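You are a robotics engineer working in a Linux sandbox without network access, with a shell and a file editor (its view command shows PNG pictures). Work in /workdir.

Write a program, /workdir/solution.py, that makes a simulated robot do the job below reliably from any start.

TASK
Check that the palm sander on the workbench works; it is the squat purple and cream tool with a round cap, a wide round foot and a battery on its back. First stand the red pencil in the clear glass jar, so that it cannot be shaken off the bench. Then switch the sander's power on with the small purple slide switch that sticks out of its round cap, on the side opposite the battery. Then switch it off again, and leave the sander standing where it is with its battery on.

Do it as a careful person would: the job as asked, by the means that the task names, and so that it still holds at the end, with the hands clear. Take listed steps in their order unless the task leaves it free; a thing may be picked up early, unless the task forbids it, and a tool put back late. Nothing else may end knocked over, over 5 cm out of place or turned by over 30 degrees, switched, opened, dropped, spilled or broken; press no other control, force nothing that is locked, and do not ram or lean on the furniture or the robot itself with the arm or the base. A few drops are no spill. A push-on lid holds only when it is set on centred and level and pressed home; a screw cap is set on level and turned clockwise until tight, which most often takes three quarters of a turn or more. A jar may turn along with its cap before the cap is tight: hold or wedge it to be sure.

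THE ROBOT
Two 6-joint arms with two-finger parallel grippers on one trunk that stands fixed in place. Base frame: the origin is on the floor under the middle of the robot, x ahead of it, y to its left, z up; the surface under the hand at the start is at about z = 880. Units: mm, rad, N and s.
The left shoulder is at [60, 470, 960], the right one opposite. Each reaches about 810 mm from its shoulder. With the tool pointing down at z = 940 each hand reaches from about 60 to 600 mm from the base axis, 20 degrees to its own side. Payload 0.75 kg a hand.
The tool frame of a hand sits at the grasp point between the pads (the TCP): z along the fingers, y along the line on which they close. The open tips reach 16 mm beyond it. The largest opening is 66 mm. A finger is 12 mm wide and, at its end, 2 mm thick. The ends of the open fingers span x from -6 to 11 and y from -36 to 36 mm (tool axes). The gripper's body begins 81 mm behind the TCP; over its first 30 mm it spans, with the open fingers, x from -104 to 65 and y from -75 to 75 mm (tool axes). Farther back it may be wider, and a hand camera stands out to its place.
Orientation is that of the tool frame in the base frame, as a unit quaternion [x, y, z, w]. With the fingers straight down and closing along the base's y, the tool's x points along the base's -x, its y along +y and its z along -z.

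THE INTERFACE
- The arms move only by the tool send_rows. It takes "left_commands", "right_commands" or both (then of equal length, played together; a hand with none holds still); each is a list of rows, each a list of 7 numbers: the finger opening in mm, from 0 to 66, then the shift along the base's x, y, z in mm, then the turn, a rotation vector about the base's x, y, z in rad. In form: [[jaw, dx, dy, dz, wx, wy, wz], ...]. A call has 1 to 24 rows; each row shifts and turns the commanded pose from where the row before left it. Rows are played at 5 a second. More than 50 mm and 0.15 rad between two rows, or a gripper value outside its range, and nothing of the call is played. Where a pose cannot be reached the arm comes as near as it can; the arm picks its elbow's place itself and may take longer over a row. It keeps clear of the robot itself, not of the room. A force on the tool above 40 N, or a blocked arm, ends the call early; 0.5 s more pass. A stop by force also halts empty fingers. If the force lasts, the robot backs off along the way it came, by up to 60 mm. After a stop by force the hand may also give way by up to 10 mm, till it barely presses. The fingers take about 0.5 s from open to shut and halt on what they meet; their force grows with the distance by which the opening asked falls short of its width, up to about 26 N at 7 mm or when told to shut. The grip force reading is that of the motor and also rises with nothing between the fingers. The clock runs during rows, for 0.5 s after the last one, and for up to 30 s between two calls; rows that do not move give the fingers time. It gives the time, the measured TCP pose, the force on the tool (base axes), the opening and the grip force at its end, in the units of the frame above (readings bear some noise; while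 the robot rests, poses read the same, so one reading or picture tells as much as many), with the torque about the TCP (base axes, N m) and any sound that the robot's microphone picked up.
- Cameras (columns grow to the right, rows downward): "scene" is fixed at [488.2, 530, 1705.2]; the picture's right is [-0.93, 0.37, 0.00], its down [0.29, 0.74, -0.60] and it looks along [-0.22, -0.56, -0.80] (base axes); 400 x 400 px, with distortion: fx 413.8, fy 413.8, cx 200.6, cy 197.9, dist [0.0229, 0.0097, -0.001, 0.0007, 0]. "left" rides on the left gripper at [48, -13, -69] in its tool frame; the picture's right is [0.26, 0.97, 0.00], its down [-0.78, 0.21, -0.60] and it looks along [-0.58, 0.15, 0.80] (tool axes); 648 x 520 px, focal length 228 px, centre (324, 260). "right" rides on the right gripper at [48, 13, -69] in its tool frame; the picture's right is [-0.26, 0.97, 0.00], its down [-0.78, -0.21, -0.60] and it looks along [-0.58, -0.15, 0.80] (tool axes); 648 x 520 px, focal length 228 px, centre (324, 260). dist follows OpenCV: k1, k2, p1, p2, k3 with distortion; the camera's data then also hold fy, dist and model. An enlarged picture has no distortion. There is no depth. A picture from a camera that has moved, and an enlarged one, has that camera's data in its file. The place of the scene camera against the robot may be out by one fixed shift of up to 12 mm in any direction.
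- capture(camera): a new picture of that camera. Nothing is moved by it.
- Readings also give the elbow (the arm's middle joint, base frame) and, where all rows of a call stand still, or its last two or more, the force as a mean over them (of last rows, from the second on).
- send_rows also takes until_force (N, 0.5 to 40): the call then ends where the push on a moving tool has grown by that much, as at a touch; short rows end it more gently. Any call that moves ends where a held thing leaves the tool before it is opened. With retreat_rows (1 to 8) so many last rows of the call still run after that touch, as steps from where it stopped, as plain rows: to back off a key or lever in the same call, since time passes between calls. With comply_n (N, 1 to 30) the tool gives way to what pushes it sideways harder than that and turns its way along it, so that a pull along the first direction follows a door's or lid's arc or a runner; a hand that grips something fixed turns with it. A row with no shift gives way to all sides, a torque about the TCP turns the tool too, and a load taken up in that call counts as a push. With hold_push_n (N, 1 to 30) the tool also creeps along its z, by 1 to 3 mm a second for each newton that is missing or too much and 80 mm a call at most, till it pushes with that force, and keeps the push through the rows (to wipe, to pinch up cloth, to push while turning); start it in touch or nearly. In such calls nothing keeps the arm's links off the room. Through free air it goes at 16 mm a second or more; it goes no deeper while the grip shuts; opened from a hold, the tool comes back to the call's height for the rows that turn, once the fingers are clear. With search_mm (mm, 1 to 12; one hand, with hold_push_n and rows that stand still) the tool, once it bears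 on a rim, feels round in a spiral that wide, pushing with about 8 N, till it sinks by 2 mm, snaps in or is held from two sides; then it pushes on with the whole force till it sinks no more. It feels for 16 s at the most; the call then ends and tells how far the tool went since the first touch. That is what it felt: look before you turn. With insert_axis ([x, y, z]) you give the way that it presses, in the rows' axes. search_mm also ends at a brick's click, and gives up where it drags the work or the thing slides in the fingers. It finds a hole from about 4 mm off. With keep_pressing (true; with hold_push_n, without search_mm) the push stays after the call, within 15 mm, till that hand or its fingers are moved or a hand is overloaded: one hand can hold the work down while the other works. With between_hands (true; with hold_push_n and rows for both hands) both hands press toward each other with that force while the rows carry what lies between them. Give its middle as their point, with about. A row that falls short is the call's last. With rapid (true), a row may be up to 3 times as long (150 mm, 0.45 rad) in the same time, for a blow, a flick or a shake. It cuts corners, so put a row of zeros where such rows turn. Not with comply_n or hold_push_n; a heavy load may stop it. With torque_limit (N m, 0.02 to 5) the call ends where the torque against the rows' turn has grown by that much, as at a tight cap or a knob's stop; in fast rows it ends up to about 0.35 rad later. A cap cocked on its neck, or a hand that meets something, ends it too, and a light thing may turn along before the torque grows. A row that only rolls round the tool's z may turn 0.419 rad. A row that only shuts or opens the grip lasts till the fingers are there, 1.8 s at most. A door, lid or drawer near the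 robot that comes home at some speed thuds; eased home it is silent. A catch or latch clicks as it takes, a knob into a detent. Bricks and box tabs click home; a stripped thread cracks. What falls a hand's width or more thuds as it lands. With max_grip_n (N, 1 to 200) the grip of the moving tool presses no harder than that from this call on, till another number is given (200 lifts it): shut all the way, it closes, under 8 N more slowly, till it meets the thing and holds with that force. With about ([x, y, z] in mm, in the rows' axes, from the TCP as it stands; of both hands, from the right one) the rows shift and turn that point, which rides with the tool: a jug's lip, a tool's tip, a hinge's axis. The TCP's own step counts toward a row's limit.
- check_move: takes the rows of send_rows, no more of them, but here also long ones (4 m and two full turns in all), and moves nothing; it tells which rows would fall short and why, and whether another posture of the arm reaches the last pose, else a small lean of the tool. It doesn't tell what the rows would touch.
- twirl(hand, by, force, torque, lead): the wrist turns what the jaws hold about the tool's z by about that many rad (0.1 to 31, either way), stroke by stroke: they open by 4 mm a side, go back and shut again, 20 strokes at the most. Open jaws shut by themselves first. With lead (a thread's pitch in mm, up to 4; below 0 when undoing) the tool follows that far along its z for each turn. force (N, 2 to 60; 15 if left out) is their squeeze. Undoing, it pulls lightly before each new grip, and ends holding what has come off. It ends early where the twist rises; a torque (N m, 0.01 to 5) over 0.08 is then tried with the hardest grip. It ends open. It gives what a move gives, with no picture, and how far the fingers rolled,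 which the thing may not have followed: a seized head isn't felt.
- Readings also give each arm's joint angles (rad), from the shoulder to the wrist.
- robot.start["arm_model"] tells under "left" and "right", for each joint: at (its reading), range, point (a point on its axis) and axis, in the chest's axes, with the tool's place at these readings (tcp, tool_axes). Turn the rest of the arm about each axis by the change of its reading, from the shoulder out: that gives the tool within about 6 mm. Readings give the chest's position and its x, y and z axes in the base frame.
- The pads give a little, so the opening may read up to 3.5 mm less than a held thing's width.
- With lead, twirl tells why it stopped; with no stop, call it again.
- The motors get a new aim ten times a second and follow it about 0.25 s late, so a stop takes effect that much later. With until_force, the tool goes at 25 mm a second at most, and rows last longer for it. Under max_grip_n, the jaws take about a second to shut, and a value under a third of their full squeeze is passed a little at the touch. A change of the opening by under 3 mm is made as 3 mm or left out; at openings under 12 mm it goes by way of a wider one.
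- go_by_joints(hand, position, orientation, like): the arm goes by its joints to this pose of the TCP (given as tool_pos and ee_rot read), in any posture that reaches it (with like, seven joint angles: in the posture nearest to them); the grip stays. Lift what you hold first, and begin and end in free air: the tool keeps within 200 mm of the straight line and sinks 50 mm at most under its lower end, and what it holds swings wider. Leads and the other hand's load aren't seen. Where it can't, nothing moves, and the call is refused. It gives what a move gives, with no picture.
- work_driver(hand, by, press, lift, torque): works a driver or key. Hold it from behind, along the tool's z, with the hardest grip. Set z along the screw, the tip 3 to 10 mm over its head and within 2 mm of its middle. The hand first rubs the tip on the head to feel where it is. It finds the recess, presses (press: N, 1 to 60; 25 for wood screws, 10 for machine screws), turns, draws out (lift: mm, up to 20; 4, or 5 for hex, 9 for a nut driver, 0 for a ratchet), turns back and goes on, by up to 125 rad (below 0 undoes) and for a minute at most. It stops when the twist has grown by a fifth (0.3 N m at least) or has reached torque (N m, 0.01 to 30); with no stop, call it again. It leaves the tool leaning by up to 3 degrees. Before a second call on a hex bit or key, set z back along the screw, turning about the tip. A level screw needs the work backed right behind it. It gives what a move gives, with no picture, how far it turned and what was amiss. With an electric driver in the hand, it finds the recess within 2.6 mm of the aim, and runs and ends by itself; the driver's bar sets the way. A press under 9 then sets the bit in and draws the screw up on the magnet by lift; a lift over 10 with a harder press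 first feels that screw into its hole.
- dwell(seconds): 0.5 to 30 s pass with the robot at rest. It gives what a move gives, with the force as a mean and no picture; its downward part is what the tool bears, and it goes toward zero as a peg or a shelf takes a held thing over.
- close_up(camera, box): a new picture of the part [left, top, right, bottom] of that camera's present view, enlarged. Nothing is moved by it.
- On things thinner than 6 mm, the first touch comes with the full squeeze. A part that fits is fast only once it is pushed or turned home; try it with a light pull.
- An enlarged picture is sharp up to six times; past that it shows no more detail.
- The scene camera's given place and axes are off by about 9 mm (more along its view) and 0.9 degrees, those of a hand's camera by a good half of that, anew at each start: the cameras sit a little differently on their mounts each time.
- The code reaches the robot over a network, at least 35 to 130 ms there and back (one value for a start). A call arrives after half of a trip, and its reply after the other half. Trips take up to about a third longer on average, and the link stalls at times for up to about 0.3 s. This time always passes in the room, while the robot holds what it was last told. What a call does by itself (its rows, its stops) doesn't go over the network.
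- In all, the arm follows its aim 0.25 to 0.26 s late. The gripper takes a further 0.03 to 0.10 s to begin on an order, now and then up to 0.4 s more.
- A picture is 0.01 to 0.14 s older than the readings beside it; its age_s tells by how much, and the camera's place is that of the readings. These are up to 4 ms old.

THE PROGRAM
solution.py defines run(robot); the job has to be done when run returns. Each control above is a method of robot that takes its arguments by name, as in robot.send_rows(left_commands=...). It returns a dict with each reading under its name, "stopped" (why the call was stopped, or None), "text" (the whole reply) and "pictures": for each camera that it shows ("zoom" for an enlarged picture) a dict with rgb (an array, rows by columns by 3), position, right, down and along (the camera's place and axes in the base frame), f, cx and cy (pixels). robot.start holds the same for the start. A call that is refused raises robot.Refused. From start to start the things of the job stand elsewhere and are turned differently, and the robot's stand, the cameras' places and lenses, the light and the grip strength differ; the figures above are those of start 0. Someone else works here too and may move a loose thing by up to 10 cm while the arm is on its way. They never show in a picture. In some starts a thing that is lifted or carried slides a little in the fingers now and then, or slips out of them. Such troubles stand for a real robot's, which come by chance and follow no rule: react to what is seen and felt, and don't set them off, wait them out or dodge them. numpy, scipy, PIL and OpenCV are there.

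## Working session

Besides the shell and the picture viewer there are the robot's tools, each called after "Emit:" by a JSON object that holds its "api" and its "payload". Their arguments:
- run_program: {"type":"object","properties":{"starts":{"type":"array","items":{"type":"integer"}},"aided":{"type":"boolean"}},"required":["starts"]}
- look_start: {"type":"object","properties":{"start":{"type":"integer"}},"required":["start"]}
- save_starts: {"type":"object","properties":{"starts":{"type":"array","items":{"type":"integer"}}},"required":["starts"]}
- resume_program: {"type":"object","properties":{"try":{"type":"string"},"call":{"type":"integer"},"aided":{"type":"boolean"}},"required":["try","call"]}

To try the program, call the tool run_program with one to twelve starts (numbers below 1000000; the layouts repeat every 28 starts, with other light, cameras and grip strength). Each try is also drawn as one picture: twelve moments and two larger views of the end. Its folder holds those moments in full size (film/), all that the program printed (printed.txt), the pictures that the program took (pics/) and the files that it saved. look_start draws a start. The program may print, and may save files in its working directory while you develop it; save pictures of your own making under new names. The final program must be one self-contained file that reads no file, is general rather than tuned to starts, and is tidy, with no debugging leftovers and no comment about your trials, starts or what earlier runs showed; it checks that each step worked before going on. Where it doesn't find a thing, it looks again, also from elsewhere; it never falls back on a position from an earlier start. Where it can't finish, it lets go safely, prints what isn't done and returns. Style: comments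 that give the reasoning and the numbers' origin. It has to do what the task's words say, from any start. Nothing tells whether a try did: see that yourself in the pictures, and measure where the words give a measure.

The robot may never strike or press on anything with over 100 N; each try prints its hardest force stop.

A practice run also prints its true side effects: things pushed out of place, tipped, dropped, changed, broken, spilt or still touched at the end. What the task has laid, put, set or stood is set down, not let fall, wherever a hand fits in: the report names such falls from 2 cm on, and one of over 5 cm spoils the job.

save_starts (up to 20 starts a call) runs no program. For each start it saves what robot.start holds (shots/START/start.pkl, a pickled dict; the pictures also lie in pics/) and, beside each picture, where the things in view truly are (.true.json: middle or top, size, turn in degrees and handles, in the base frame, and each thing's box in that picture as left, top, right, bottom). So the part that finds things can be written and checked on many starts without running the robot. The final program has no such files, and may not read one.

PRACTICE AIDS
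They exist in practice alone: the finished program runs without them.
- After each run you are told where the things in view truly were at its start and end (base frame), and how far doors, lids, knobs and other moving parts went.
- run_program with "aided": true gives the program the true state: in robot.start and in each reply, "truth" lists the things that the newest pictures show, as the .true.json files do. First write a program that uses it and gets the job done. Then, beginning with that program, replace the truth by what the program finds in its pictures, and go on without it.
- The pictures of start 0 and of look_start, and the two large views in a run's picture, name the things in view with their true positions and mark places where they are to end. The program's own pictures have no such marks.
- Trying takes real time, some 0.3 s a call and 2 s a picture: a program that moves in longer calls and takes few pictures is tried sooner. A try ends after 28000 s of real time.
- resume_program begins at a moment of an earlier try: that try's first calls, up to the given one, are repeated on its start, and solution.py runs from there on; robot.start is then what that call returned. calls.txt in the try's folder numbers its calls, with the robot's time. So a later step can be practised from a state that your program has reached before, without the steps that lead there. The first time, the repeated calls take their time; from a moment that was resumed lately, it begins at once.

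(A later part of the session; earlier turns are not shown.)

```bash
cd /workdir/dev; cat m4_plan.py
```

```text
# ---------------------------------------------------------------- room for the hand

# Blocks that enclose a gripper more closely, as (low, high) corners in the tool frame:
# rail, camera, its stalk, side housing, its stalk, motor and wrist.
HAND_BLOCKS = [((-19, -75, -100), (25, 75, -74)), ((42, -25, -90), (66, 25, -64)),
               ((25, -19, -88), (42, 19, -76)), ((-104, -26, -135), (-55, 26, -86)),
               ((-55, -12, -125), (-30, 12, -100)), ((-32, -22, -140), (25, 22, -100)),
               ((-38, -38, -235), (38, 38, -140))]
EYE = np.array([48.0, 0.0, -69.0])  # about where either hand's camera sits
JAW_WIDE = 30.0  # leaves 11 mm each side of the pencil and 7 mm each side of the switch
HOVER = JAR_HEIGHT + 45  # for the pencil's end: 20 mm of slip and 25 mm of the arm's error


def block(low, high, step=16):
    grid = [np.linspace(a, b, int((b - a) / step) + 2) for a, b in zip(low, high)]
    points = np.stack(np.meshgrid(*grid), -1).reshape(-1, 3)
    return points[np.any((points == low) | (points == high), axis=1)]


HAND = np.concatenate([block(*b) for b in HAND_BLOCKS])


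def hand_points(opening):
    depths = np.arange(16, -75, -9)
    return np.concatenate([HAND] + [finger_points(opening, side, depths) for side in (1, -1)])


def outside(*excess):
    """Signed distance to a box or cylinder, from how far each bound is passed."""
    excess = np.stack(excess)
    return np.linalg.norm(np.maximum(excess, 0), axis=0) + np.minimum(excess.max(0), 0)


class Bench:
    """Where the things of the job were last seen; None for what was not."""

    def __init__(self):
        self.sander = None  # its pose
        self.jar = None     # the middle of its underside
        self.pencil = None  # its two ends, while it lies on the bench
        self.jar_filled = False

    def to_sander(self, points):
        if self.sander is None:
            return np.full(points.shape[:-1], 200.0)
        x, y, z = np.moveaxis(self.sander.inverse()(points), -1, 0)
        r = np.hypot(x, y)
        return np.min([outside(r - 62, z - 15), outside(r - 52, z - 30), outside(r - 45, z - 142),
                       outside(abs(x + 68) - 33, abs(y) - 36, abs(z - 92) - 56),  # battery
                       outside(abs(x) - 12, abs(y - 45) - 22, z - 45)], axis=0)   # dust port

    def distance(self, points):
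        """From each point to the nearer of sander and jar."""
        if self.jar is None:
            return self.to_sander(points)
        # A pencil leaning in the jar reaches about 65 mm from its axis, on any side.
        radius = 65 if self.jar_filled else JAR_RADIUS
        height = JAR_FLOOR + PENCIL_LENGTH if self.jar_filled else JAR_HEIGHT
        x, y, z = np.moveaxis(points - self.jar, -1, 0)
        return np.minimum(self.to_sander(points), outside(np.hypot(x, y) - radius, z - height))

    def hides(self, eye, points, margin=5):
        """Whether the sander stands between the eye and each of these points."""
        return self.to_sander(np.linspace(points, eye, 40)).min(0) < margin

    def astray(self, points):
        """How far points reach off the strip of bench that is known to be solid and bare.
        It runs sideways under the sander, between the front edge and the other tools."""
        ahead = np.asarray(points)[..., 0] - self.sander.p[0]
        return np.max(np.maximum(np.maximum(ahead - 90, -150 - ahead), 0))

    def room(self, poses, points):
        """The least clearance of these tool points over these poses. A point's place
        is the less sure the farther it is from the tips: 0.06 per mm covers 3.5 degrees."""
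        doubt = 0.06 * np.linalg.norm(points - TIP, axis=1)
        return min(np.min(self.distance(pose(points)) - doubt) for pose in poses)


def with_point_at(axes, point, place):
    """The tool pose with these axes that puts a tool point at a place."""
    return Pose(place - axes @ point, axes)


def aimed(axes, target, distance, angle=0.2, aside=0.0):
    """The pose with these axes whose camera has the target that far away, `angle` rad
    from the fingers' direction and `aside` rad to one side. The view is free from -0.2
    to 0.45 rad; the finger tips show at 0.49."""
    aim = EYE + distance * unit([-np.sin(angle), np.tan(aside), np.cos(angle)])
    return with_point_at(axes, aim, target)


# ---------------------------------------------------------------- ways to hold the pencil


class Hold:
    """The pencil in the fingers, pinched `length` mm from its lower end. That end points
    to the camera's side and `slant` rad ahead, so that the hand can stay above the jar;
    `swerve` is how far it points out of the fingers' plane. Between things that stand
    close, the hand is tipped by `roll` about the lying pencil."""

    PINCH = TIP - [0, 0, PENCIL_RADIUS]

    def __init__(self, length, slant, swerve=0.0, roll=0.0):
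        self.length, self.slant, self.swerve, self.roll = length, slant, swerve, roll
        self.way = unit([np.cos(slant), swerve, np.sin(slant)])
        self.end = self.PINCH + length * self.way

    def points(self, distances=np.linspace(0, PENCIL_LENGTH, 18)):
        """Tool points that far up the pencil from its lower end."""
        return self.end - np.outer(distances, self.way)

    def sweep(self):
        """Where the pencil may be after a slip: 20 mm out and 0.4 rad round."""
        return np.concatenate([Hold(self.length + 20, self.slant + turn).points()
                               for turn in (-0.4, 0, 0.4)])

    def lying(self, lower, upper):
        """The tool pose at which the pencil so held lies level between these ends."""
        along = unit(upper - lower)
        axes = rot(self.roll * along) @ hand_facing(along, -self.slant)
        return with_point_at(axes, self.end, lower)


def pick_worth(chain, bench, hold, ends, least=3):
    """How good that hold on the bench and the way down to it are. None if they are out of
    reach, have less room than `least`, or show the camera under 30 mm of the paint."""
    pose, paint = hold.lying(*ends), np.linspace(*ends, 35)[4:-4]  # points 5 mm apart
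    path = [pose.shifted(height * UP) for height in (150, 100, 60, 30, 0)]
    room = min(bench.room(path, hand_points(JAW_WIDE)), pose(HAND)[:, 2].min() - BENCH - 12)
    postures = chain.follow(path[::2]) if room > least else None
    if postures is None:
        return None
    seen = 60
    for above in path[::4]:
        x, _, z = (above.inverse()(paint) - EYE).T
        seen = min(seen, 5 * np.sum((x < 0.15 * z) & ~bench.hides(above(EYE), paint, 0)))
    # Worths only rank the choices. They count in mm of room, which matters less past 10.
    worth = np.interp(room, [-6, 3, 10, 25], [-25, 3, 10, 16])
    worth += 30 * min(*map(chain.ease, postures), 0.5) + 0.5 * seen - 0.5 * bench.astray(pose(TIP))
    # A pencil that came loose would swing about the pinch and fly on past its upper end
    # by some 50 mm; better that there is bench on that side than the bench's edge.
    worth -= 0.2 * bench.astray(pose(hold.points([PENCIL_LENGTH + 50])))
    return worth if seen >= 30 else None


def way_out(chain, bench, hold, pose):
    """The shortest level pull after which the pinched pencil can be lifted, for it may
    lie under the battery's overhang; None if there is none. What is close to begin with
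    must only come no closer."""
    hand, pencil = hand_points(2 * PENCIL_RADIUS), hold.points()
    pulls = [far * heading(angle) for far in (15, 30, 45, 70, 100, 140)
             for angle in np.radians(np.arange(0, 360, 30))]
    hand_room, pencil_room = (bench.room([pose], points) - 1 for points in (hand, pencil))
    for margin, pull in itertools.product((12, 4), [np.zeros(3)] + pulls):
        path = [pose.shifted(share * pull) for share in (0, 0.25, 0.5, 0.75)]
        path += [pose.shifted(pull + height * UP) for height in (0, 35, 70, 110, 150)]
        if (bench.room(path, pencil) > min(pencil_room, margin)
                and bench.room(path, hand) > min(hand_room, 3)
                and bench.astray(path[-1](pencil)) <= bench.astray(pose(pencil)) + 1
                and chain.follow(path[::4]) is not None):
            return pull
    return None


def plan_pick(chain, bench, failed):
    """The best hold of the lying pencil, its (lower, upper) ends and the pull, or None.
    A long hold lets the hand stay above the jar, and a slant near 0.2 rad still lays the
    whole tip against the pencil. Failing those, any hold serves to fetch it into the open;
    and only then is the allowance for the hand's doubtful place cut into."""
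    for_jar = ((155, 145, 135, 125), (0.4, 0.2, 0.0), (0, -0.2, 0.2))  # lengths, slants, rolls
    for_fetching = (np.arange(160, 10, -21), (0.6, 0.4, 0.2, -0.1, -0.4, -0.7),
                    (0, -0.25, 0.25, -0.5, 0.5))
    both_ways = bench.pencil, bench.pencil[::-1]
    for least, choices in itertools.product((3, -6), (for_jar, for_fetching)):
        found = []
        for ends, length, slant, roll in itertools.product(both_ways, *choices):
            hold = Hold(length, slant, roll=roll)
            worth = pick_worth(chain, bench, hold, ends, least)
            if worth is not None:
                pose = hold.lying(*ends)
                again = sum(np.all(np.less(pose.gap(other), (25, 0.1))) for other in failed)
                flaws = 25 * abs(slant - 0.2) + 35 * abs(roll) + 0.1 * abs(length - 135) + 8 * again
                found.append((worth - flaws, hold, ends))
        for _, hold, ends in sorted(found, key=lambda way: -way[0])[:8]:
            pull = way_out(chain, bench, hold, hold.lying(*ends))
            if pull is not None:
                return hold, ends, pull
    return None


def plan_lay(chain, bench, hold):
    """The (lower, upper) ends of a place in the open where the pencil so held can be
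    laid and taken up again, or None."""
    found = []
    for dx, y, angle in itertools.product((-30, -70), np.arange(-100, 451, 50),
                                          np.radians(np.arange(0, 360, 45))):
        middle = np.array([bench.sander.p[0] + dx, chain.sign * y, BENCH + PENCIL_RADIUS])
        ends = middle + np.outer([-1, 1], heading(angle)) * PENCIL_LENGTH / 2
        clear = bench.distance(np.linspace(*ends, 12) + 40 * UP).min() - bench.astray(ends)
        worth = pick_worth(chain, bench, hold, ends) if clear > 45 else None
        if worth is not None:
            found.append((worth + 0.2 * min(clear, 90), ends))
    return max(found, key=lambda place: place[0])[1] if found else None


def insertion(chain, bench, hold, angle):
    """Poses that stand the held pencil in the jar with the hand facing that way:
    (worth, [over the mouth, just in it, near the floor], postures on the way), or None."""
    forward, depth, found = heading(angle), JAR_HEIGHT - JAR_FLOOR, []
    for tilt in np.radians([0, 8, 16]):
        axes = hand_facing(forward, np.pi / 2 - hold.slant - tilt)
        down = axes @ hold.way
        # The lower end goes in at the middle of the mouth; when it is down, the pencil
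        # crosses the jar's axis at half height. The last 15 mm are felt for.
        foot = bench.jar + UP * (JAR_FLOOR + depth / 2) - down * depth / 2 / down[2]
        ends = [bench.jar + HOVER * UP, bench.jar + (JAR_HEIGHT - 25) * UP, foot + 15 * UP]
        poses = [with_point_at(axes, hold.end, end) for end in ends]
        away = poses[2].shifted(-60 * forward + 30 * UP)
        room = bench.room(poses + [poses[2].shifted(-15 * UP), away], hand_points(JAW_WIDE))
        low = min(poses[2](HAND)[:, 2]) - BENCH
        postures = chain.follow([poses[0], poses[2], away]) if room > 3 and low > 45 else None
        if postures is not None:
            ease, swing = min(map(chain.ease, postures)), np.abs(np.diff(postures, axis=0)).max()
            worth = min(room, 30) + 40 * min(ease, 0.5) - 30 * tilt - 10 * swing
            found.append((worth, poses, postures))
    return max(found, key=lambda way: way[0]) if found else None


def fit_hold(sights, tool, hold, error):
    """The hold and the tool's true offset from its reading that explain the pencil's
    streaks in these views; also the largest miss that is left in each, in mm.
    sights: (view, the streak's lower and upper pixel, whether the lower is the paint's end)."""
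    def placed(x):
        return Hold(hold.length + x[3], hold.slant + x[4], hold.swerve + x[5]), error + x[:3]

    def misses(x):
        held, offset = placed(x)
        bare = (PENCIL_LENGTH - PAINT_LENGTH) / 2
        painted, found = tool(held.points([bare, bare + 80])) + offset, []
        for view, pixels, whole in sights:
            low, high = view.pixel(painted)
            off = (pixels - low) * view.grain(painted[0])
            found += [*(off @ square_to(high - low)), whole * off[0] @ unit(high - low)]
        return np.array(found)

    doubt = np.array([15, 15, 12, 12, 0.3, 0.2])  # against pictures that are good to 2 mm
    x = least_squares(lambda x: np.r_[misses(x) / 2, x / doubt], np.zeros(6), x_scale=doubt).x
    return (*placed(x), np.abs(misses(x)).reshape(-1, 3).max(1))


# ---------------------------------------------------------------- places to look from


class Lookout:
    """A pose from which the free hand's camera sees the jar's mouth."""

    def __init__(self, pose, balls, mouth, worth):
        eye = pose(EYE)
        self.pose, self.balls, self.worth, self.side = pose, balls, worth, bearing(eye - mouth)
        self.sight = np.c_[np.linspace(mouth, eye, 20)[4:], np.full(16, 10)]

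    def clear_of(self, balls):
        return between(self.balls, balls) > 40 and between(self.sight, balls) > 0


def find_lookouts(chain, bench):
    """Lookouts within this arm's reach that see past the sander. Near ones are worth more,
    and so are steep ones, from which the rim shows as a wide oval against the bench."""
    mouth = bench.jar + JAR_HEIGHT * UP
    rim, deep = mouth + rings([(RIM_RADIUS, 0)], 8), bench.jar + np.outer([25, 60], UP)
    hand, found = hand_points(66), []
    for angle, lean, aside, distance in itertools.product(
            np.radians(np.arange(-30, 151, 10)), (0.55, 0.75, 0.9, 1.05), (-0.45, 0, 0.45),
            (320, 380, 440, 500, 560, 620)):
        pose = aimed(hand_facing(heading(-chain.sign * angle), lean), mouth, distance, 0.08, aside)
        q = chain.posture(pose) if pose(HAND)[:, 2].min() > BENCH + 160 else None
        if q is None or bench.hides(pose(EYE), rim, 8).any() or bench.room([pose], hand) < 25:
            continue
        steep = unit(pose(EYE) - mouth)[2]
        worth = (20 * min(chain.ease(q), 0.4) - 0.03 * distance + 60 * min(steep, 0.62)
                 - 4 * bench.hides(pose(EYE), deep).sum() - 4 * abs(aside))
        found.append(Lookout(pose, chain.balls(q), mouth, worth))
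    return found


def best_pair(lookouts):
    """Two good lookouts that see the jar from well different sides: (merit, pair), or None."""
    worth, side = np.array([[place.worth, place.side] for place in lookouts]).reshape(-1, 2).T
    cross = np.abs(np.sin(side[:, None] - side))  # at 0.3, depth is a third as sure as width
    merit = np.where(cross > 0.3, worth[:, None] + worth + 40 * np.minimum(cross, 0.85), -np.inf)
    if not np.isfinite(merit).any():
        return None
    return merit.max(), [lookouts[i] for i in np.unravel_index(merit.argmax(), merit.shape)]


def plan_facing(chain, bench, hold, lookouts):
    """The best way for the holding hand to face at the jar, and the lookouts that it
    leaves free; or None."""
    found = []
    for angle in np.radians(np.arange(-150, 151, 15)):
        way = insertion(chain, bench, hold, angle)
        if way is not None:
            worth, _, postures = way
            balls = np.concatenate([chain.balls(q) for q in postures])
            free = [place for place in lookouts if place.clear_of(balls)]
            pair = best_pair(free)
            if pair is not None:
                found.append((worth + pair[0], angle, free))
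    return max(found, key=lambda way: way[0])[1:] if found else None


def plain_views(chain, bench):
    """Poses that have the finger tips against bare bench, the likeliest first. The bench
    is known to run sideways under the sander, and to be bare away from the things."""
    found = []
    for dx, y in itertools.product((-30, -70, 10), np.arange(-500, 501, 40)):
        spot = np.array([bench.sander.p[0] + dx, y, BENCH])
        pose = aimed(hand_facing(heading(0), 0), spot, 240, 0.49)
        clear = bench.distance(spot + 60 * UP)
        if bench.pencil is not None:
            clear = min(clear, np.linalg.norm(np.linspace(*bench.pencil, 12) - spot, axis=1).min())
        if bench.room([pose], hand_points(66)) > 30 and chain.posture(pose) is not None:
            found.append((min(clear, 130) - 0.3 * abs(dx + 30) - 0.03 * abs(y), pose))
    poses = []
    for _, pose in sorted(found, key=lambda spot: -spot[0]):
        if all(pose.gap(other)[0] > 70 for other in poses):
            poses.append(pose)
    return poses


def sander_views(chain, bench):
    """Poses that show the sander from some way off. Near and steep ones from the switch's
    side come first; the farther, flatter ones serve at the end of the reach."""
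    toward, turns = bearing(-bench.sander.R[:, 0]), (0, -0.5, 0.5, -1.2, 1.2, -2, 2)
    for far, turn, lean in [*itertools.product([330], turns, (0.25, 0.6)),
                            *itertools.product([420], turns, (0.6, 0.8))]:
        pose = aimed(hand_facing(heading(toward + turn), lean), bench.sander(70 * UP), far, 0.15)
        q = chain.posture(pose)
        if q is not None and chain.ease(q) > 0.2 and bench.room([pose], hand_points(66)) > 25:
            yield pose


def plan_switch(chain, sander):
    """How easily this arm works the switch (0 if it cannot), and two poses in the sander's
    frame: one pinches the switch were it at y = 0, the other stands off to read the lamp.

    The fingers come from above, leaning 20 degrees toward the cap so that their edges
    run upright past it, or leaning more where that keeps the elbow well bent. The tips'
    corners stay 2 mm off the cap, whose bulge they must pass, and have 4.5 mm of the switch.
    The lamp lies flat, so the camera rises 100 mm above it, off to one side if need be."""
    found = [(0, None, None)]
    for lean, roll, aside in itertools.product(np.radians([20, 30, 40, 50, 60]), (0, 0.15, 0.3, 0.45), (0, -0.3, 0.3)):
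        if DEBUG_LEAN and abs(np.degrees(lean) - DEBUG_LEAN[0]) + 100 * abs(roll - DEBUG_LEAN[1]) > 1: continue  # DEV
        corner = np.array([44.5, 0, np.interp(lean, [0.35, 0.9], [115, 122])])
        pinch = with_point_at(hand_facing(heading(np.pi), lean), [-2, 0, 16], corner)
        pinch = turn_about(121 * UP, [roll, 0, 0]) @ pinch
        stand = Pose(R=rot(aside * UP)) @ pinch.shifted([30, 0, LAMP_HEIGHT + 100 - pinch(EYE)[2]])
        postures = chain.follow([sander @ stand, sander @ pinch])
        if postures is not None:
            ease = min(*map(chain.ease, postures), 0.47)
            found.append((ease - 0.05 * (lean + abs(aside)), pinch, stand))
    return max(found, key=lambda way: way[0])
```

```bash
cd /workdir/dev; cat m5_job.py
```

```text
# ---------------------------------------------------------------- the job

THINGS = "sander", "jar", "pencil"
# Bench points at which a hand's camera is aimed in turn while something is still missing.
# They cover the left arm's reach from its middle outward, and are mirrored for the right.
SEARCH = [(400, 160), (440, 300), (320, 220), (430, 0), (320, 60), (520, 150), (330, 380),
          (420, -130)]


def within_jar(end, way, slack=0):
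    """Whether a pencil with its lower end there (from the jar's underside) and pointing
    down that way is inside the wall and passes through the mouth."""
    crossing = end + way * (JAR_HEIGHT - end[2]) / way[2]
    return (end[2] < JAR_HEIGHT - 5 and np.hypot(*end[:2]) < JAR_RADIUS - 3 + slack
            and np.hypot(*crossing[:2]) < RIM_RADIUS + slack)


class Job:
    """The hand on the jar's side moves the pencil while the other one watches; the one
    with the easier reach then works the switch. The readings put a hand up to 16 mm and
    6 degrees from where it is, so every last approach is steered by what a camera sees.
    Each step starts from whatever state things are in, so after trouble it is begun anew."""

    def __init__(self, robot):
        self.arms = Arm(robot, "left"), Arm(robot, "right")
        self.holder, self.watcher = self.arms
        self.bench = Bench()
        self.calibrated = set()
        self.picks = []           # the poses at which the pencil has been reached for
        self.hold = None          # how the holder holds the pencil, while it does
        self.carries = 0          # how often it has set out for the jar with this hold
        self.error = np.zeros(3)  # where that hand truly is, less its reading
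        self.lookouts = []        # from where the watcher can see the jar
        self.poised = None        # the arm that stands off from the switch, while one does
        self.switched = False     # whether the switch has been touched

    def other(self, arm):
        return self.arms[arm is self.arms[0]]

    # ------------------------------------------------------------ moving through free air

    def route(self, arm, goal, points):
        """How far to rise first and the postures to swing through then, to the goal or
        above it, so as to pass the things, the other arm and low clutter (under 90 mm).
        Where the reach allows no straight rise, raising the whole arm gains more height."""
        chain, other = arm.chain, self.other(arm)
        balls, last = other.chain.balls(other.q), chain.posture(goal)
        if last is None:
            return None

        def free(start, end, height=90, room=15):
            postures = [start, *chain.path(start, end)]
            poses = [chain.forward(q)[0] for q in postures]
            return (min(pose(points)[:, 2].min() for pose in poses) > BENCH + height
                    and min(between(chain.balls(q), balls) for q in postures) > 15
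                    and self.bench.room(poses, points) > room)

        def raisable(q, lift):
            room = min(15, self.bench.room([chain.forward(q)[0]], points) - 1)
            return chain.ease(q + lift) > 0.1 and free(q, q + lift, 20, room)

        heights = sorted(itertools.product((0, 40, 90, 150, 210), repeat=2), key=sum)
        for angle, (rise, drop) in itertools.product((0, 0.2, 0.4), heights):
            start, start_miss = chain.inverse(arm.pose.shifted(rise * UP), arm.q)
            end, end_miss = chain.inverse(goal.shifted(drop * UP), last)
            lift = np.array([0, -angle, 0, 0, 0, 0])
            if max(start_miss, end_miss) < 1 and free(start + lift, end + lift):
                if not angle:
                    return rise, [end]
                if raisable(start, lift) and raisable(end, lift):
                    return rise, [start + lift, end + lift, end]
        return None

    def travel(self, arm, goal, jaw=None):
        """Go to a pose in free air, by way of the rest pose if there is no straight way.
        A carried pencil gets room to slip, wherever such room can be had."""
        if np.all(np.less(arm.pose.gap(goal), (6, 0.05))) and jaw in (None, arm.jaw):
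            return
        hand = hand_points(max(arm.opening, jaw or 0))
        laden = arm is self.holder and self.hold is not None
        loads = [self.hold.sweep(), self.hold.points()] if laden else [np.empty((0, 3))]
        for stop in (goal, arm.rest, goal):
            ways = (self.route(arm, stop, np.concatenate([hand, load])) for load in loads)
            rise, postures = next((way for way in ways if way is not None), (0, None))
            if postures is not None:
                note('travel', arm.side, stop.p, 'rise', rise, len(postures))  # DEV
                risen = not rise or arm.settle(arm.pose.shifted(rise * UP), within=15)
                arm.jaw = arm.jaw if jaw is None else jaw
                if not (risen and all(map(arm.swing, postures)) and arm.settle(stop, within=4)):
                    why = arm.reply["stopped"] or "something is in the way"
                    raise Trouble("the %s hand did not arrive: %s" % (arm.side, why))
                if stop is goal:
                    return
        raise Trouble("the %s hand finds no free way" % arm.side)

    def calibrate(self, arm):
        if arm in self.calibrated:
            return
        for pose in plain_views(arm.chain, self.bench)[:5]:
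            self.travel(arm, pose, 50)
            if arm.find_fingers():
                self.calibrated.add(arm)
                return
        raise Trouble("the %s camera does not see its fingers well" % arm.side)

    # ------------------------------------------------------------ finding the things

    def look_over(self, target, found, mend):
        """Add what the holder's camera shows round a bench point to what is found.
        Returns the move that levels this camera; the last one serves if it sees no sander."""
        def enlarged(place, span):
            DEBUG['tag'] = 'tile'  # DEV
            view = self.holder.look(mend.inverse()(place), span)
            view.pose = mend @ view.pose
            return view

        DEBUG['tag'] = 'survey'  # DEV
        wide = self.holder.look(target, 960)
        sander = find_sander(wide, target)
        if sander is not None:
            mend = levelling(wide, sander)
            found.sander = found.sander or mend @ sander
            mend = mend.shifted(found.sander.p - mend(sander.p))
        wide.pose = mend @ wide.pose
        # A blurred camera pales thin things; enlarged, a rim is far darker than a ring stain.
        for ring in dark_rings(wide, target, 300, 0.2):
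            jar = find_jar(enlarged(ring.p, 150), [ring], 0.3) if found.jar is None else None
            if jar is not None:
                rim = wide.pixel(jar(JAR_HEIGHT * UP))
                found.jar = wide.at_height(rim, BENCH + JAR_HEIGHT) - JAR_HEIGHT * UP
        for aside in (0, -130, 130):
            if found.pencil is None:
                view = enlarged(target + [0, aside, 0], 500) if aside else wide
                found.pencil = find_lying_pencil(view, found)
        note('survey', found.sander and found.sander.p, found.jar, None if found.pencil is None else found.pencil.mean(0), DEBUG); DEBUG.clear()  # DEV
        return mend

    def survey(self):
        """Find sander, jar and pencil, looking from above and then from the far side.
        If something stays missing, the arms swap parts, so that the other one looks next."""
        found, missing = Bench(), ["a pose to look from"]
        self.travel(self.watcher, self.watcher.rest)
        for forward, lean in ((np.pi, -0.42), (0, -0.1)):
            axes = hand_facing(heading(forward), lean)
            mend = Pose()  # holds for as long as the hand keeps its attitude
            for x, y in SEARCH:
                target = np.array([x, self.holder.chain.sign * y, BENCH])
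                poses = (aimed(axes, target, far) for far in (420, 380))
                pose = next((p for p in poses if self.holder.chain.posture(p) is not None), None)
                if pose is None:
                    continue
                self.travel(self.holder, pose, 66)
                mend = self.look_over(target, found, mend)
                missing = [name for name in THINGS if getattr(found, name) is None]
                if not missing:
                    self.bench = found
                    return
        self.holder, self.watcher = self.watcher, self.holder
        raise Trouble("not found: " + ", ".join(missing))

    # ------------------------------------------------------------ picking the pencil up

    def pencil_again(self, ends, slack):
        """The pencil's ends as the hand's camera sees them now. A difference of more
        than `slack` is not the arm's error: someone has moved it."""
        DEBUG['tag'] = 'hover'  # DEV
        seen = find_lying_pencil(self.holder.look(ends.mean(0), 340), self.bench, ends)
        note('   pencil', None if seen is None else (seen - ends).ravel(), DEBUG); DEBUG.clear()  # DEV
        if seen is None or np.linalg.norm(seen - ends, axis=1).max() > slack:
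            raise Trouble("the pencil is no longer where it lay")
        return seen

    def pick_up(self):
        """Pinch the pencil and lift it off the bench."""
        arm = self.holder
        plan = plan_pick(arm.chain, self.bench, self.picks)
        if plan is None:
            raise Trouble("there is no room to take the pencil")
        hold, ends, pull = plan
        note('pick', hold.length, np.degrees(hold.slant), hold.roll, pull)  # DEV
        self.picks.append(hold.lying(*ends))
        self.travel(arm, hold.lying(*ends).shifted(150 * UP), JAW_WIDE)
        # Look again at each height; the nearer the hand, the less can be its own error.
        for height, slack in ((70, 50), (22, 30), (22, 25), (22, 25)):
            ends = self.pencil_again(ends, slack)
            pose = hold.lying(*ends)
            if arm.pose.gap(pose.shifted(22 * UP))[0] < 6:
                break
            if not arm.settle(pose.shifted(height * UP), within=2, stride=20):
                raise Trouble("the hand has met something above the pencil")
        # The tips must be right on the bench to get below the pencil's middle.
        arm.go(pose.shifted(8 * UP), stride=8)
        arm.press(3, 6)
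        note('pressed', arm.pose.p - pose.p)  # DEV
        if arm.pose.p[2] - pose.p[2] > 10 + JAW_WIDE / 2 * abs(hold.roll):  # past the arm's error
            raise Trouble("the hand has met something above the pencil")
        ends = self.pencil_again(ends, 25)
        aside = arm.pose.inverse()(hold.lying(*ends)(Hold.PINCH))[1]
        note('   aside', aside)  # DEV
        if abs(aside) > 9:  # of the 11 mm that the open fingers leave
            raise Trouble("the pencil is not between the fingers")
        # Close in stages, as a slightly tilted hand has only one of its spread tips down,
        # and softly at first, so that the tips do not ride up over the pencil.
        arm.press(5, 3, jaw=14)
        arm.press(5, 6, jaw=0, max_grip_n=10)
        arm.grip(0, rows=2, max_grip_n=200)
        self.hold, self.carries = hold, 0
        if pull.any():
            raised = arm.pose.shifted(12 * UP)
            arm.go(raised, stride=8)
            arm.settle(raised.shifted(pull), within=3, stride=12)
        arm.go(arm.pose.shifted(40 * UP), stride=10)
        self.check_hold()

    def holding(self):
        if not 3 < self.holder.opening < 10:  # the pads give, so the 8 mm pencil reads about 6
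            self.hold = None
        return self.hold is not None

    def check_hold(self):
        if not self.holding():
            raise Trouble("the pencil is not in the fingers")

    def lay_down(self):
        """Lay the pencil in the open. If it has swung round in the fingers, its low end
        touches first, and the hand comes down on an arc that swings it back."""
        arm, held = self.holder, self.hold
        level = Hold(held.length, np.clip(held.slant, -0.4, 0.4))
        ends = plan_lay(arm.chain, self.bench, level)
        if ends is None:
            raise Trouble("there is no room to lay the pencil down")
        axes, low = level.lying(*ends).R, int(held.slant < level.slant)
        slants = np.linspace(held.slant, level.slant, 2 + int(abs(held.slant - level.slant) / 0.2))
        lowest = [Hold(held.length, slant).points([low * PENCIL_LENGTH])[0] for slant in slants]
        arc = [with_point_at(axes, point, ends[low]) for point in lowest]
        self.travel(self.watcher, self.watcher.rest)
        self.travel(arm, arc[0].shifted(120 * UP))
        for pose in arc:
            arm.go(pose.shifted(14 * UP), stride=15)
        arm.press(2, 8)
        arm.grip(JAW_WIDE)
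        self.hold = None

    # ------------------------------------------------------------ standing it in the jar

    def sight(self, place, painted):
        """The pencil's streak from one lookout, in a view that is lined up on the jar's
        rim, for fit_hold; None if either does not show. `painted` is where the lower end
        of the paint and a point above it are expected."""
        bench, mouth = self.bench, self.bench.jar + JAR_HEIGHT * UP
        self.travel(self.watcher, place.pose, 66)
        DEBUG['tag'] = 'watch'  # DEV
        view = self.watcher.look(mouth + 25 * UP, 440)
        # The jar may have been moved by 100 mm, and the camera is read up to 0.1 rad wrong.
        guesses = dark_rings(view, bench.jar, 150, 0.38, np.arange(-0.12, 0.13, 0.03))
        jar = find_jar(view, guesses, 0.12)
        note('   jar', jar is not None, 'elev', np.degrees(np.arcsin(unit(view.pose.p - mouth)[2])), 'dist', np.linalg.norm(view.pose.p - mouth), DEBUG); DEBUG.clear()  # DEV
        if jar is None:
            return None
        mend = levelling(view, jar)
        moved = mend(jar.p) - bench.jar
        note('   moved', moved, np.degrees(rotvec(mend.R)))  # DEV
        if np.linalg.norm(moved) > 50:  # more than the two arms' errors together
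            bench.jar = bench.jar + moved
            raise Trouble("the jar does not stay in its place")
        view.pose = (mend @ view.pose).shifted(-moved)
        (low, high), grain = view.pixel(painted), view.grain(mouth)
        for pixels, width, clear in red_streaks(view, 3 * PENCIL_RADIUS / grain):
            order = np.argsort(pixels @ (high - low))
            lower, upper = pixels[order]
            way = unit(upper - lower)
            # A slip may swing the pencil by 60 degrees; with the arm's error that makes 80 mm.
            aside = abs((high - lower) @ square_to(way)) * grain
            if way @ unit(high - low) > 0.5 and aside < 80 and width * grain > PENCIL_RADIUS:
                whole = clear[order[0]] and view.shows(lower[None] - 5 * way)[0]
                return view, pixels[order], whole and not bench.hides(view.pose.p, painted[0], 12)
        return None

    def watch(self, tool, hold):
        """Look from two sides. Returns the hold and the hand's error that are seen."""
        painted, sights, useless = tool(hold.points([20, 100])) + self.error, {}, []
        while len(useless) < 6:
            _, pair = best_pair(self.lookouts) or (None, [])
            due = [place for place in pair if place not in sights]
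            if due:
                place = min(due, key=lambda place: self.watcher.pose.gap(place.pose)[0])
                sights[place] = self.sight(place, painted)
                if sights[place] is not None:
                    continue
            elif pair:
                both = [sights[place] for place in pair]
                seen, error, misses = fit_hold(both, tool, hold, self.error)
                note('   fit len', seen.length, 'slant', np.degrees(seen.slant), 'swerve', np.degrees(seen.swerve), 'error', error, 'miss', misses, 'end', tool(seen.end) + error - self.bench.jar, [sights[p][2] for p in pair], 'mid', tool(seen.points([86]))[0] + error - self.bench.jar)  # DEV
                if misses.max() < 5:  # a fifth of the room that the mouth leaves
                    return seen, error
                place, sights = pair[misses.argmax()], {}  # misled, or it slipped meanwhile
            else:
                break
            useless.append(place)  # and the places right beside it will be no better
            self.lookouts = [other for other in self.lookouts if other.pose.gap(place.pose)[0] > 50]
        raise Trouble("the pencil is not seen at the jar")

    def lower_into_jar(self):
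        """Bring the pencil's end down to the jar's floor in three stages, each checked,
        and let go of it there."""
        arm, bench, self.error = self.holder, self.bench, np.zeros(3)
        plan = plan_facing(arm.chain, bench, self.hold, find_lookouts(self.watcher.chain, bench))
        if plan is None:
            self.carries = np.inf
            raise Trouble("the pencil cannot be brought to the jar as it is held")
        (angle, self.lookouts), stage = plan, 0
        self.travel(arm, insertion(arm.chain, bench, self.hold, angle)[1][0])
        for _ in range(10):
            self.check_hold()
            self.hold, self.error = self.watch(arm.pose, self.hold)
            self.check_hold()
            end, way = arm.pose(self.hold.end) + self.error - bench.jar, arm.pose.R @ self.hold.way
            note('stage', stage, end, way)  # DEV
            if stage == 2 and within_jar(end, way) and end[2] < JAR_FLOOR + 18:
                arm.grip(40)
                self.hold = None
                return
            if stage > 0 and not within_jar(end, way):
                arm.go(arm.pose.shifted((HOVER - end[2]) * UP), stride=15)
                stage = 0
                continue
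            plan = insertion(arm.chain, bench, self.hold, angle)
            if plan is None:
                raise Trouble("the pencil has slipped far in the fingers")
            poses = [pose.shifted(-self.error) for pose in plan[1]]
            if stage == 0:
                far = arm.pose.gap(poses[0])
                arm.settle(poses[0], within=2, stride=15)
                if far[0] > 30 or far[1] > 0.2:  # the error may change over so long a move
                    continue
            stage = min(stage + 1, 2)
            arm.go(poses[stage], stride=12)
            if stage == 2:
                arm.press(2, 7)
        raise Trouble("the pencil does not go into the jar")

    def pencil_stands(self):
        """Draw the empty hand back from the jar and see whether the pencil stands in it."""
        arm, bench, self.error = self.holder, self.bench, np.zeros(3)
        bench.jar_filled = True  # perhaps, so give it room
        if bench.distance(arm.pose(TIP)) < 10:
            back = heading(bearing(-arm.pose.R[:, 2] - 0.2 * arm.pose.R[:, 0]))
            arm.go(arm.pose.shifted(60 * back + 30 * UP), stride=15)
        self.travel(arm, arm.rest)
        # It is looked for as if an unseen hand held it upright on the jar's floor.
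        standing, floor = Hold(PENCIL_LENGTH / 2, 0), bench.jar + JAR_FLOOR * UP
        tool = with_point_at(hand_facing(heading(0), np.pi / 2), standing.end, floor)
        clear = arm.chain.balls(arm.q)
        self.lookouts = self.lookouts if best_pair(self.lookouts) else [
            place for place in find_lookouts(self.watcher.chain, bench) if place.clear_of(clear)]
        try:
            seen, error = self.watch(tool, standing)
        except Trouble:
            return False
        return within_jar(tool(seen.end) + error - bench.jar, tool.R @ seen.way, 8)

    def stand_pencil(self):
        if self.holding() and self.carries >= 3:  # this hold does not serve, so take a new one
            self.lay_down()
            self.lookouts = []
        if not self.holding():
            if self.lookouts and self.pencil_stands():  # it was last at the jar
                return
            self.survey()
            self.lookouts = []
            if self.holder.chain.sign * self.bench.jar[1] < 0:
                self.holder, self.watcher = self.watcher, self.holder
                self.travel(self.watcher, self.watcher.rest)
            self.calibrate(self.holder)
            self.pick_up()
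        self.carries += 1
        self.travel(self.watcher, self.watcher.rest)
        self.lower_into_jar()
        if not self.pencil_stands():
            raise Trouble("the pencil did not stay in the jar")

    # ------------------------------------------------------------ the switch

    def face_switch(self):
        """Find the sander from some way off, as it may have been moved meanwhile, and
        stand off from its switch. Returns the arm that does."""
        bench = self.bench

        def merit(arm):  # if the switch seems out of reach, the arm on its side takes a look
            return (plan_switch(arm.chain, bench.sander)[0],
                    -np.linalg.norm(arm.chain.shoulder - bench.sander([200, 0, 0])))

        arm, lack = max(self.arms, key=merit), "the sander is not found again"
        self.travel(self.other(arm), self.other(arm).rest)
        self.calibrate(arm)
        for pose in sander_views(arm.chain, bench):
            self.travel(arm, pose, 66)
            DEBUG['tag'] = 'sander far'  # DEV
            view = arm.look(bench.sander(70 * UP), 480)
            seen = find_sander(view, np.r_[bench.sander.p[:2], BENCH])
            note('   sander', seen and (seen.p, np.degrees(rotvec(seen.R))), DEBUG); DEBUG.clear()  # DEV
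            if seen is not None:
                bench.sander, lack = levelling(view, seen) @ seen, "the switch is out of reach"
                _, _, stand = plan_switch(arm.chain, bench.sander)
                note('   plan', stand and np.degrees(rotvec(stand.R @ hand_facing(heading(np.pi), 0).T)))  # DEV
                if stand is not None:
                    self.travel(arm, bench.sander @ stand, 66)
                    return arm
        raise Trouble(lack)

    def sander_again(self, arm, close=False):
        """Find the sander in this hand's picture, where it was; returns that view."""
        sander = self.bench.sander
        DEBUG['tag'] = 'sander'  # DEV
        view = arm.look(sander([15, 0, 100]), 210)
        seen = fit_sander(view, sander, close) or find_sander(view, np.r_[sander.p[:2], BENCH])
        note('   sander', seen and (seen.p, np.degrees(rotvec(seen.R)), 'tip', seen.inverse()(arm.pose(TIP))), DEBUG); DEBUG.clear()  # DEV
        if seen is None or sander.gap(seen)[0] > 40:
            raise Trouble("the sander is no longer where it stood")
        self.bench.sander = seen
        return view

    def running(self, arm):
        lit = lamp_lit(self.sander_again(arm), self.bench.sander)
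        note('lamp', lit, DEBUG); DEBUG.clear()  # DEV
        return lit

    def slide_switch(self, arm, on):
        """Pinch the switch and push it over; the hand ends standing off from it again."""
        bench = self.bench
        ease, pinch, stand = plan_switch(arm.chain, bench.sander)
        note('   plan', ease, stand and np.degrees(rotvec(stand.R @ hand_facing(heading(np.pi), 0).T)))  # DEV
        if not ease:
            raise Trouble("the switch is out of reach")
        pinch = pinch.shifted([0, SWITCH_Y[not on], 0])
        try:
            for by in ([7, 0, 22], [2.5, 0, 7], *np.zeros((4, 3))):
                goal = bench.sander @ pinch.shifted(by)
                if not arm.settle(goal, within=1.2, stride=10, jaw=JAW_WIDE):
                    raise Trouble("the hand has met the sander")
                self.sander_again(arm, close=by[2] < 20)
                off = (bench.sander.inverse() @ arm.pose)(TIP) - pinch(TIP)
                if np.all(np.abs(off) < [1, 2.5, 2.5]):  # depth matters most: 2 mm to the cap
                    break
            start, way = arm.pose, heading(bearing(bench.sander.R[:, 1])) * (1 if on else -1)
            self.switched = True
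            arm.grip(0, rows=2, max_grip_n=20)
            note('pinch', arm.opening, off)  # DEV
            if not 12 < arm.opening < 21:  # 16 mm, less the pads' give; more if taken aslant
                raise Trouble("the switch is not in the fingers")
            # Bearing down adds to the friction that keeps the sander from turning. The switch
            # clicks within its 9 mm; beyond 12 mm the hand would only be dragging the sander.
            for rows, step in [(4, 0)] + [(1, 3)] * 9:
                pushed = arm.press(6, rows, step * way)
                note('   slide', start.inverse().R @ (arm.pose.p - start.p), [l for l in arm.reply['text'].split('\n') if l.startswith('heard')], [t.get('now') for t in arm.reply.get('truth', []) if t['name'] == 'sander switch'])  # DEV
                if not pushed or "click" in arm.reply["text"] or (arm.pose.p - start.p) @ way > 12:
                    break
        finally:
            arm.grip(JAW_WIDE)
            arm.settle(bench.sander @ pinch.shifted([12, 0, 26]), within=4, stride=10)
            arm.settle(bench.sander @ stand, within=4, jaw=66)

    def set_power(self, on):
        arm, self.poised = self.poised or self.face_switch(), None  # trouble means facing it anew
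        if self.running(arm) != on:
            self.slide_switch(arm, on)
            if self.running(arm) != on:
                raise Trouble("the lamp does not follow the switch")
        self.poised = arm

    def leave_safe(self):
        """When giving up: no pencil left in the hand, no sander left running."""
        if self.holding():
            self.lay_down()
        if self.switched:
            self.set_power(False)

    def withdraw(self):
        for arm in self.arms:
            self.travel(arm, arm.rest)


def attempt(robot, step, times):
    """Do a step, beginning anew after trouble, a refused call or a fit that had nothing
    to go on (a ValueError). Returns the last of these, or None if it is done."""
    trouble = None
    for _ in range(times):
        try:
            step()
            return None
        except (Trouble, robot.Refused, ValueError) as raised:
            trouble = raised
            print("Setback: %s." % trouble)
            note('TROUBLE', trouble)  # DEV
    return trouble


def run(robot):
    job = Job(robot)
    steps = [("stand the pencil in the jar", job.stand_pencil),
             ("switch the sander on", lambda: job.set_power(True)),
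             ("switch the sander off", lambda: job.set_power(False))]
    for number, (_, step) in enumerate(steps):
        trouble = attempt(robot, step, 10)
        if trouble is not None:
            print("Not done: %s (%s)." % ("; ".join(name for name, _ in steps[number:]), trouble))
            attempt(robot, job.leave_safe, 2)
            break
    trouble = attempt(robot, job.withdraw, 2)
    if trouble is not None:
        print("Not done: draw the hands back (%s)." % trouble)
```

```bash
cd /workdir/dev; ls ../ | head -50; cat sw.py; ls -d ../tries/* 2>/dev/null | tail -12; cat ed.py; cat devhead.py devtail.py
```

```text
dev
pics
runs
shots
solution.py
start0
summ.py
import sys,re
for run in sys.argv[1:]:
    print('=====',run); sl=[]; k=''
    for l in open(f'/workdir/runs/{run}/notes.txt').read().split('\n'):
        if 'settle' in l or l.startswith(('travel','survey','  fingers')): continue
        if l.startswith('  look'): k=l.split()[1]; continue
        l=re.sub(r'array|np\.float64','',l); l=re.sub(r"'fingers': .*?\)\), ",'',l); l=re.sub(r"[()\[\]{},']",' ',l); l=re.sub(' +',' ',l).strip()
        if l.startswith('slide'): w=l.split(); sl.append(f"{w[2]}/{w[3]}>{w[-1]}"+('c' if 'click' in l else '')); continue
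        if sl: print('   slide',' '.join(sl)); sl=[]
        print((k+' ' if l.startswith('sander') else '')+l.replace('sander ','',1 if l.startswith('sander') else 0)[:130])
def edit(f,*pairs):
    s=open(f).read()
    for a,b in pairs:
        assert s.count(a)==1,a
        s=s.replace(a,b)
    open(f,'w').write(s)
def between(f,a,b,new):
    s=open(f).read(); i=s.index(a); j=s.index(b,i) if b else len(s)
    open(f,'w').write(s[:i]+new+s[j:])
import pickle, time, traceback, os  # DEV
LOG = []  # DEV
DEBUG = {}  # DEV
NOTES = []  # DEV
def note(*a):  # DEV
    with np.printoptions(precision=1, suppress=True, linewidth=250):  # DEV
        NOTES.append(' '.join('%.2f' % x if isinstance(x, float) else str(x) for x in a))  # DEV
import numpy as _np; _np.set_printoptions(legacy='1.25')  # DEV
DEBUG_LEAN = []  # DEV
_run = run  # DEV
def run(robot):  # DEV
    try: _run(robot)  # DEV
    except Exception: print(traceback.format_exc()[-900:])  # DEV
    print([n[:70] for n in NOTES if n.startswith(('TROUBLE', 'STOPPED'))][:8])  # DEV
    open('notes.txt', 'w').write('\n'.join(NOTES)); pickle.dump(LOG, open('log.pkl', 'wb'))  # DEV
```

```bash
cd /workdir/dev; ls ../runs | tail -12; python3 sw.py 025_start151 | cut -c1-150 | head -70
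```

```text
023_start158
023_start159
023_start160
023_start162
023_start170
025_start123
025_start128
025_start151
026_start128
027_start123
027_start128
027_start151
===== 025_start151
LEAN 70
8 547. -32.9 878.5 -1. 0.5 -95.3 guess : 0.79 0.44 share : 0.8
plan 0. 70. 0.
9 537.5 -32.9 875.5 -1.8 1.6 -89.1 tip 75.1 -3.5 259.5 share : 0.79
lamp False glow : 0.0
plan 0.41 0. 70. 0.
10 540.3 -32.3 875.7 -2.3 0.7 -93.9 tip 55.5 -1.7 137.6 share : 0.59
11 540.6 -31.3 876.5 -2. 0.9 -93.4 tip 48.9 -6. 123.5 share : 0.58
12 540.5 -31.2 876.3 -2. 0.9 -93.5 tip 46.7 -4. 118.2 share : 0.55
pinch 0.00 0.5 0.4 0.9
TROUBLE the switch is not in the fingers
13 548.6 -33.5 878.5 -0.8 0.6 -90.9 guess : 0.69 0.36 share : 0.74
plan 0. 70. 0.
14 538.1 -34.8 875.5 -2.2 1.1 -89.4 tip 77.1 3.4 258.3 share : 0.88
lamp False glow : 0.0
plan 0.41 0. 70. 0.
15 541.2 -32.7 875.8 -2.2 0.7 -93.2 tip 56. -3.8 135.7 share : 0.6
16 541.2 -32.1 876.5 -2.2 0.8 -93. tip 49.9 -4.2 123.8 share : 0.57
17 541.5 -31.8 876.3 -2.1 0.9 -93.3 tip 45.7 -4. 116.9 share : 0.55
pinch 15.20 -0.5 0.4 -0.4
   slide -0.6/-1.1>0.1 -0.6/-1.1>0.1 -1.9/-0.8>0.4 -5.3/-0.8>0.8 -8./-0.9>0.8 -12.1/-0.6>3.9
18 541. -35.1 876. -2. 1. -87. tip 72.4 -6.5 252.5 share : 0.81
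lamp False glow : 0.0
TROUBLE the lamp does not follow the switch
19 550.8 -34.2 877.5 -1.1 0.5 -93.4 guess : 0.67 0.36 share : 0.74
plan 0. 70. 0.
20 None share : 0.1 guess : 0.75 0.72
TROUBLE the sander is no longer where it stood
21 551.4 -33.1 878.4 -0.8 0.6 -88.7 guess : 0.66 0.36 share : 0.75
plan 10.5 69.4 -15.
22 542.4 -23.5 873.1 -1. 2.9 -85.2 tip 75.4 -25.1 263.3 share : 0.75
lamp False glow : 0.0
LEAN 60
23 550.8 -34.5 877.3 -1.2 0.4 -94.2 guess : 0.7 0.39 share : 0.76
plan 0. 60. 0.
24 543.3 -33.9 876.3 -1.9 1.1 -87.2 tip 76.8 -5.2 239.3 share : 0.81
lamp False glow : 0.0
plan 0.40 9. 59.5 -15.6
25 545.5 -33.8 875.9 -2.3 0.5 -90.6 tip 55. -2.8 139.1 share : 0.72
26 545.6 -33.4 876.2 -2.3 0.5 -90.7 tip 49.6 -5.1 125.1 share : 0.77
27 545.9 -33.2 875.9 -2.8 -0. -90.4 tip 49.1 -4.8 110.5 share : 0.65
28 545.9 -33.2 876.1 -2.5 0.2 -90.5 tip 47. -4.8 118. share : 0.69
pinch 15.20 0. -0.4 0.3
   slide -1.1/1.4>0.1 -1.9/1.3>0.5 -5.3/1.6>4.1 -9.2/1.5>8.6c
29 542.8 -30. 876.4 -0.9 1.6 -91.1 tip 69.8 -19.1 238.9 share : 0.62
lamp True glow : 63.51764458048706
30 542.2 -31.2 877. -1.3 1.5 -91.4 tip 69.9 -18.6 238. share : 0.62
lamp True glow : 65.17225746231527
plan 0.42 0. 60. 0.
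31 543.5 -33.9 876.4 -2.1 0.6 -92.1 tip 52.9 3.6 138.6 share : 0.73
32 544.2 -33.6 876.8 -2.1 0.6 -92.4 tip 49.8 4.2 125.2 share : 0.77
33 544.3 -33.3 876.6 -2.1 0.5 -92.8 tip 48.1 4.6 117.9 share : 0.71
34 544.1 -33.4 876.6 -2.5 0.2 -92.2 tip 47.5 3.7 116.7 share : 0.69
pinch 15.20 0.5 -0.9 -1.
   slide -0.2/-0.2>5.1 1.6/0.1>3.3 5.1/-0.3>0.0c
35 541.5 -35.3 876.5 -2.1 1. -89.5 tip 72.9 0.8 236.2 share : 0.87
lamp False glow : 0.0
LEAN 50
36 549.4 -34.8 877.7 -1. 0.5 -96.6 guess : 0.7 0.37 share : 0.74
plan 0. 50. 0.
37 543.6 -34.6 877. -1.6 0.8 -89.6 tip 77.7 -4.9 223.2 share : 0.76
lamp False glow : 0.0
plan 0.41 7.5 49.6 -16.1
38 545.1 -34.7 876.6 -2.1 0.3 -92.1 tip 55.6 -3.5 137.1 share : 0.81
39 545.6 -33.9 877.1 -2. 0.4 -92.4 tip 51.4 -4.3 123.7 share : 0.74
40 545.4 -34.7 875.1 -3.8 -1.1 -94.7 tip 50.8 -3.1 117.2 share : 0.64
41 545.6 -34.7 874. -4.7 -1.7 -95.6 tip 49.7 -5. 118.5 share : 0.63
42 545.6 -33.4 877.3 -1.8 0.4 -92.2 tip 42.7 -5.4 117.4 share : 0.74
43 545.3 -34.7 874.9 -3.9 -1. -88.7 tip 51.2 -7.9 117.4 share : 0.63
```

```bash
cd /workdir/dev; python3 sw.py 027_start151 | grep -v "^[0-9]* [0-9]" | cut -c1-150 | head -70; cat t_pin.py
```

```text
===== 027_start151
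LEAN 30 0.3
plan 16.8 29.8 4.5
lamp False glow : 0.0
plan 0.43 21.1 27. -12.2
STOPPED 62.90 542.8 -87.6 1010.9 stopped in row 2 right hand : the held thing left the tool; the comma
pinch 0.00 -0.3 -1. 1.7
TROUBLE the switch is not in the fingers
plan 16.8 29.8 4.5
lamp False glow : 0.0
plan 0.43 21.1 27. -12.2
pinch 17.50 0.1 0. 0.1
   slide -3.7/0.1>3.3 -3.6/-0.>3.3 -5.7/0.8>5.8 -8.7/1.5>9.0c
lamp True glow : 48.78885629916287
lamp True glow : 49.759288384384014
plan 0.43 21.1 27. -12.2
pinch 16.70 0.2 0.5 -1.2
   slide -0./1.4>9.0
STOPPED 119.00 550.1 -87.2 1002.6 stopped in row 1 right hand : the held thing left the tool; the comma
   slide 2.1/3.1>8.9
lamp True glow : 48.24854222199066
TROUBLE the lamp does not follow the switch
plan 16.8 29.8 4.5
lamp True glow : 51.868394996047954
plan 0.43 21.1 27. -12.2
pinch 16.70 0.2 0.3 -1.
   slide -0.2/1.6>9.0
STOPPED 153.20 552.7 -86.8 996.8 stopped in row 1 right hand : the held thing left the tool; the comma
   slide 5./8.2>9.0
lamp True glow : 50.82261358538931
TROUBLE the lamp does not follow the switch
plan 16.8 29.8 4.5
lamp True glow : 53.51298868825629
plan 0.43 21.1 27. -12.2
pinch 0.00 0.4 -0.1 -0.8
TROUBLE the switch is not in the fingers
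LEAN 40 0.15
plan 14.1 38.3 -13.5
lamp True glow : 52.076994994187245
lamp True glow : 53.34832747008383
plan 0.42 14.1 38.3 -13.5
pinch 0.00 0.4 0.6 -0.7
TROUBLE the switch is not in the fingers
plan 14.1 38.3 -13.5
lamp True glow : 50.696189289953736
plan 0.42 14.1 38.3 -13.5
pinch 0.00 0.8 0.4 0.7
TROUBLE the switch is not in the fingers
plan 14.1 38.3 -13.5
lamp True glow : 51.40043215679255
plan 0.42 14.1 38.3 -13.5
STOPPED 270.50 556.9 -89.6 1011.4 stopped in row 1 right hand : the held thing left the tool; the comma
pinch 0.00 0.3 0.3 1.4
TROUBLE the switch is not in the fingers
LEAN 50 0
plan 7.5 49.6 -16.1
lamp True glow : 57.50960021384579
lamp True glow : 56.798572656578244
plan 0.41 7.5 49.6 -16.1
pinch 15.20 -0.3 -1.2 -0.9
   slide -3.2/1.5>8.7c
lamp True glow : 57.494558278732036
TROUBLE the lamp does not follow the switch
plan 7.5 49.6 -16.1
lamp True glow : 53.730536751948314
plan 0.41 7.5 49.6 -16.1
pinch 15.20 0.5 -0.8 -0.2
   slide -3./1.>8.8c
lamp True glow : 59.2033270384391
TROUBLE the lamp does not follow the switch
from t_near import *
from t_cal import tool_of
def pinches(run):
    lines=open(f'/workdir/runs/{run}/notes.txt').read().split('\n')
    return [(int([m for m in lines[:i] if m.startswith('  look')][-1].split()[1]),l) for i,l in enumerate(lines) if l.startswith('pinch')]
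if __name__=='__main__':
  ims=[]
  for a in sys.argv[1:]:
    run,ns=a.split(':'); L=pickle.load(open(f'/workdir/runs/{run}/log.pkl','rb')); R=noted(run); P=pinches(run)
    for n in map(int,ns.split(',')):
        k,l=P[n]; v=view_of(L[k]); s=R[k]; t=tool_of(L[k]); im=overlay(v,s,(648,520)); im=(255*(im/255.)**0.75).astype(np.uint8)
        o=L[k]['reply']['right_opening']
        for side in(1,-1):
            f=S.finger_points(o,side,np.array([16.,-20])); px=v.pixel(t(f))
            for i in range(0,8,2): cv2.line(im,tuple(px[i].round().astype(int)),tuple(px[i+1].round().astype(int)),(255,255,0),1)
        for y in (-4.4,4.6):
            c=v.pixel(s(np.array([[49,y-8,114],[49,y+8,114],[49,y+8,128],[49,y-8,128]])))
            cv2.polylines(im,[c.round().astype(np.int32)],True,(0,255,255) if y<0 else (255,128,255),1)
        cv2.putText(im,f'{run[-3:]} {k} {l}',(3,14),0,0.5,(255,255,0),1); ims.append(im)
  while len(ims)%2: ims.append(ims[0]*0)
  cv2.imwrite('/workdir/pics/m.png',np.vstack([np.hstack(ims[k:k+2]) for k in range(0,len(ims),2)])[...,::-1])
```

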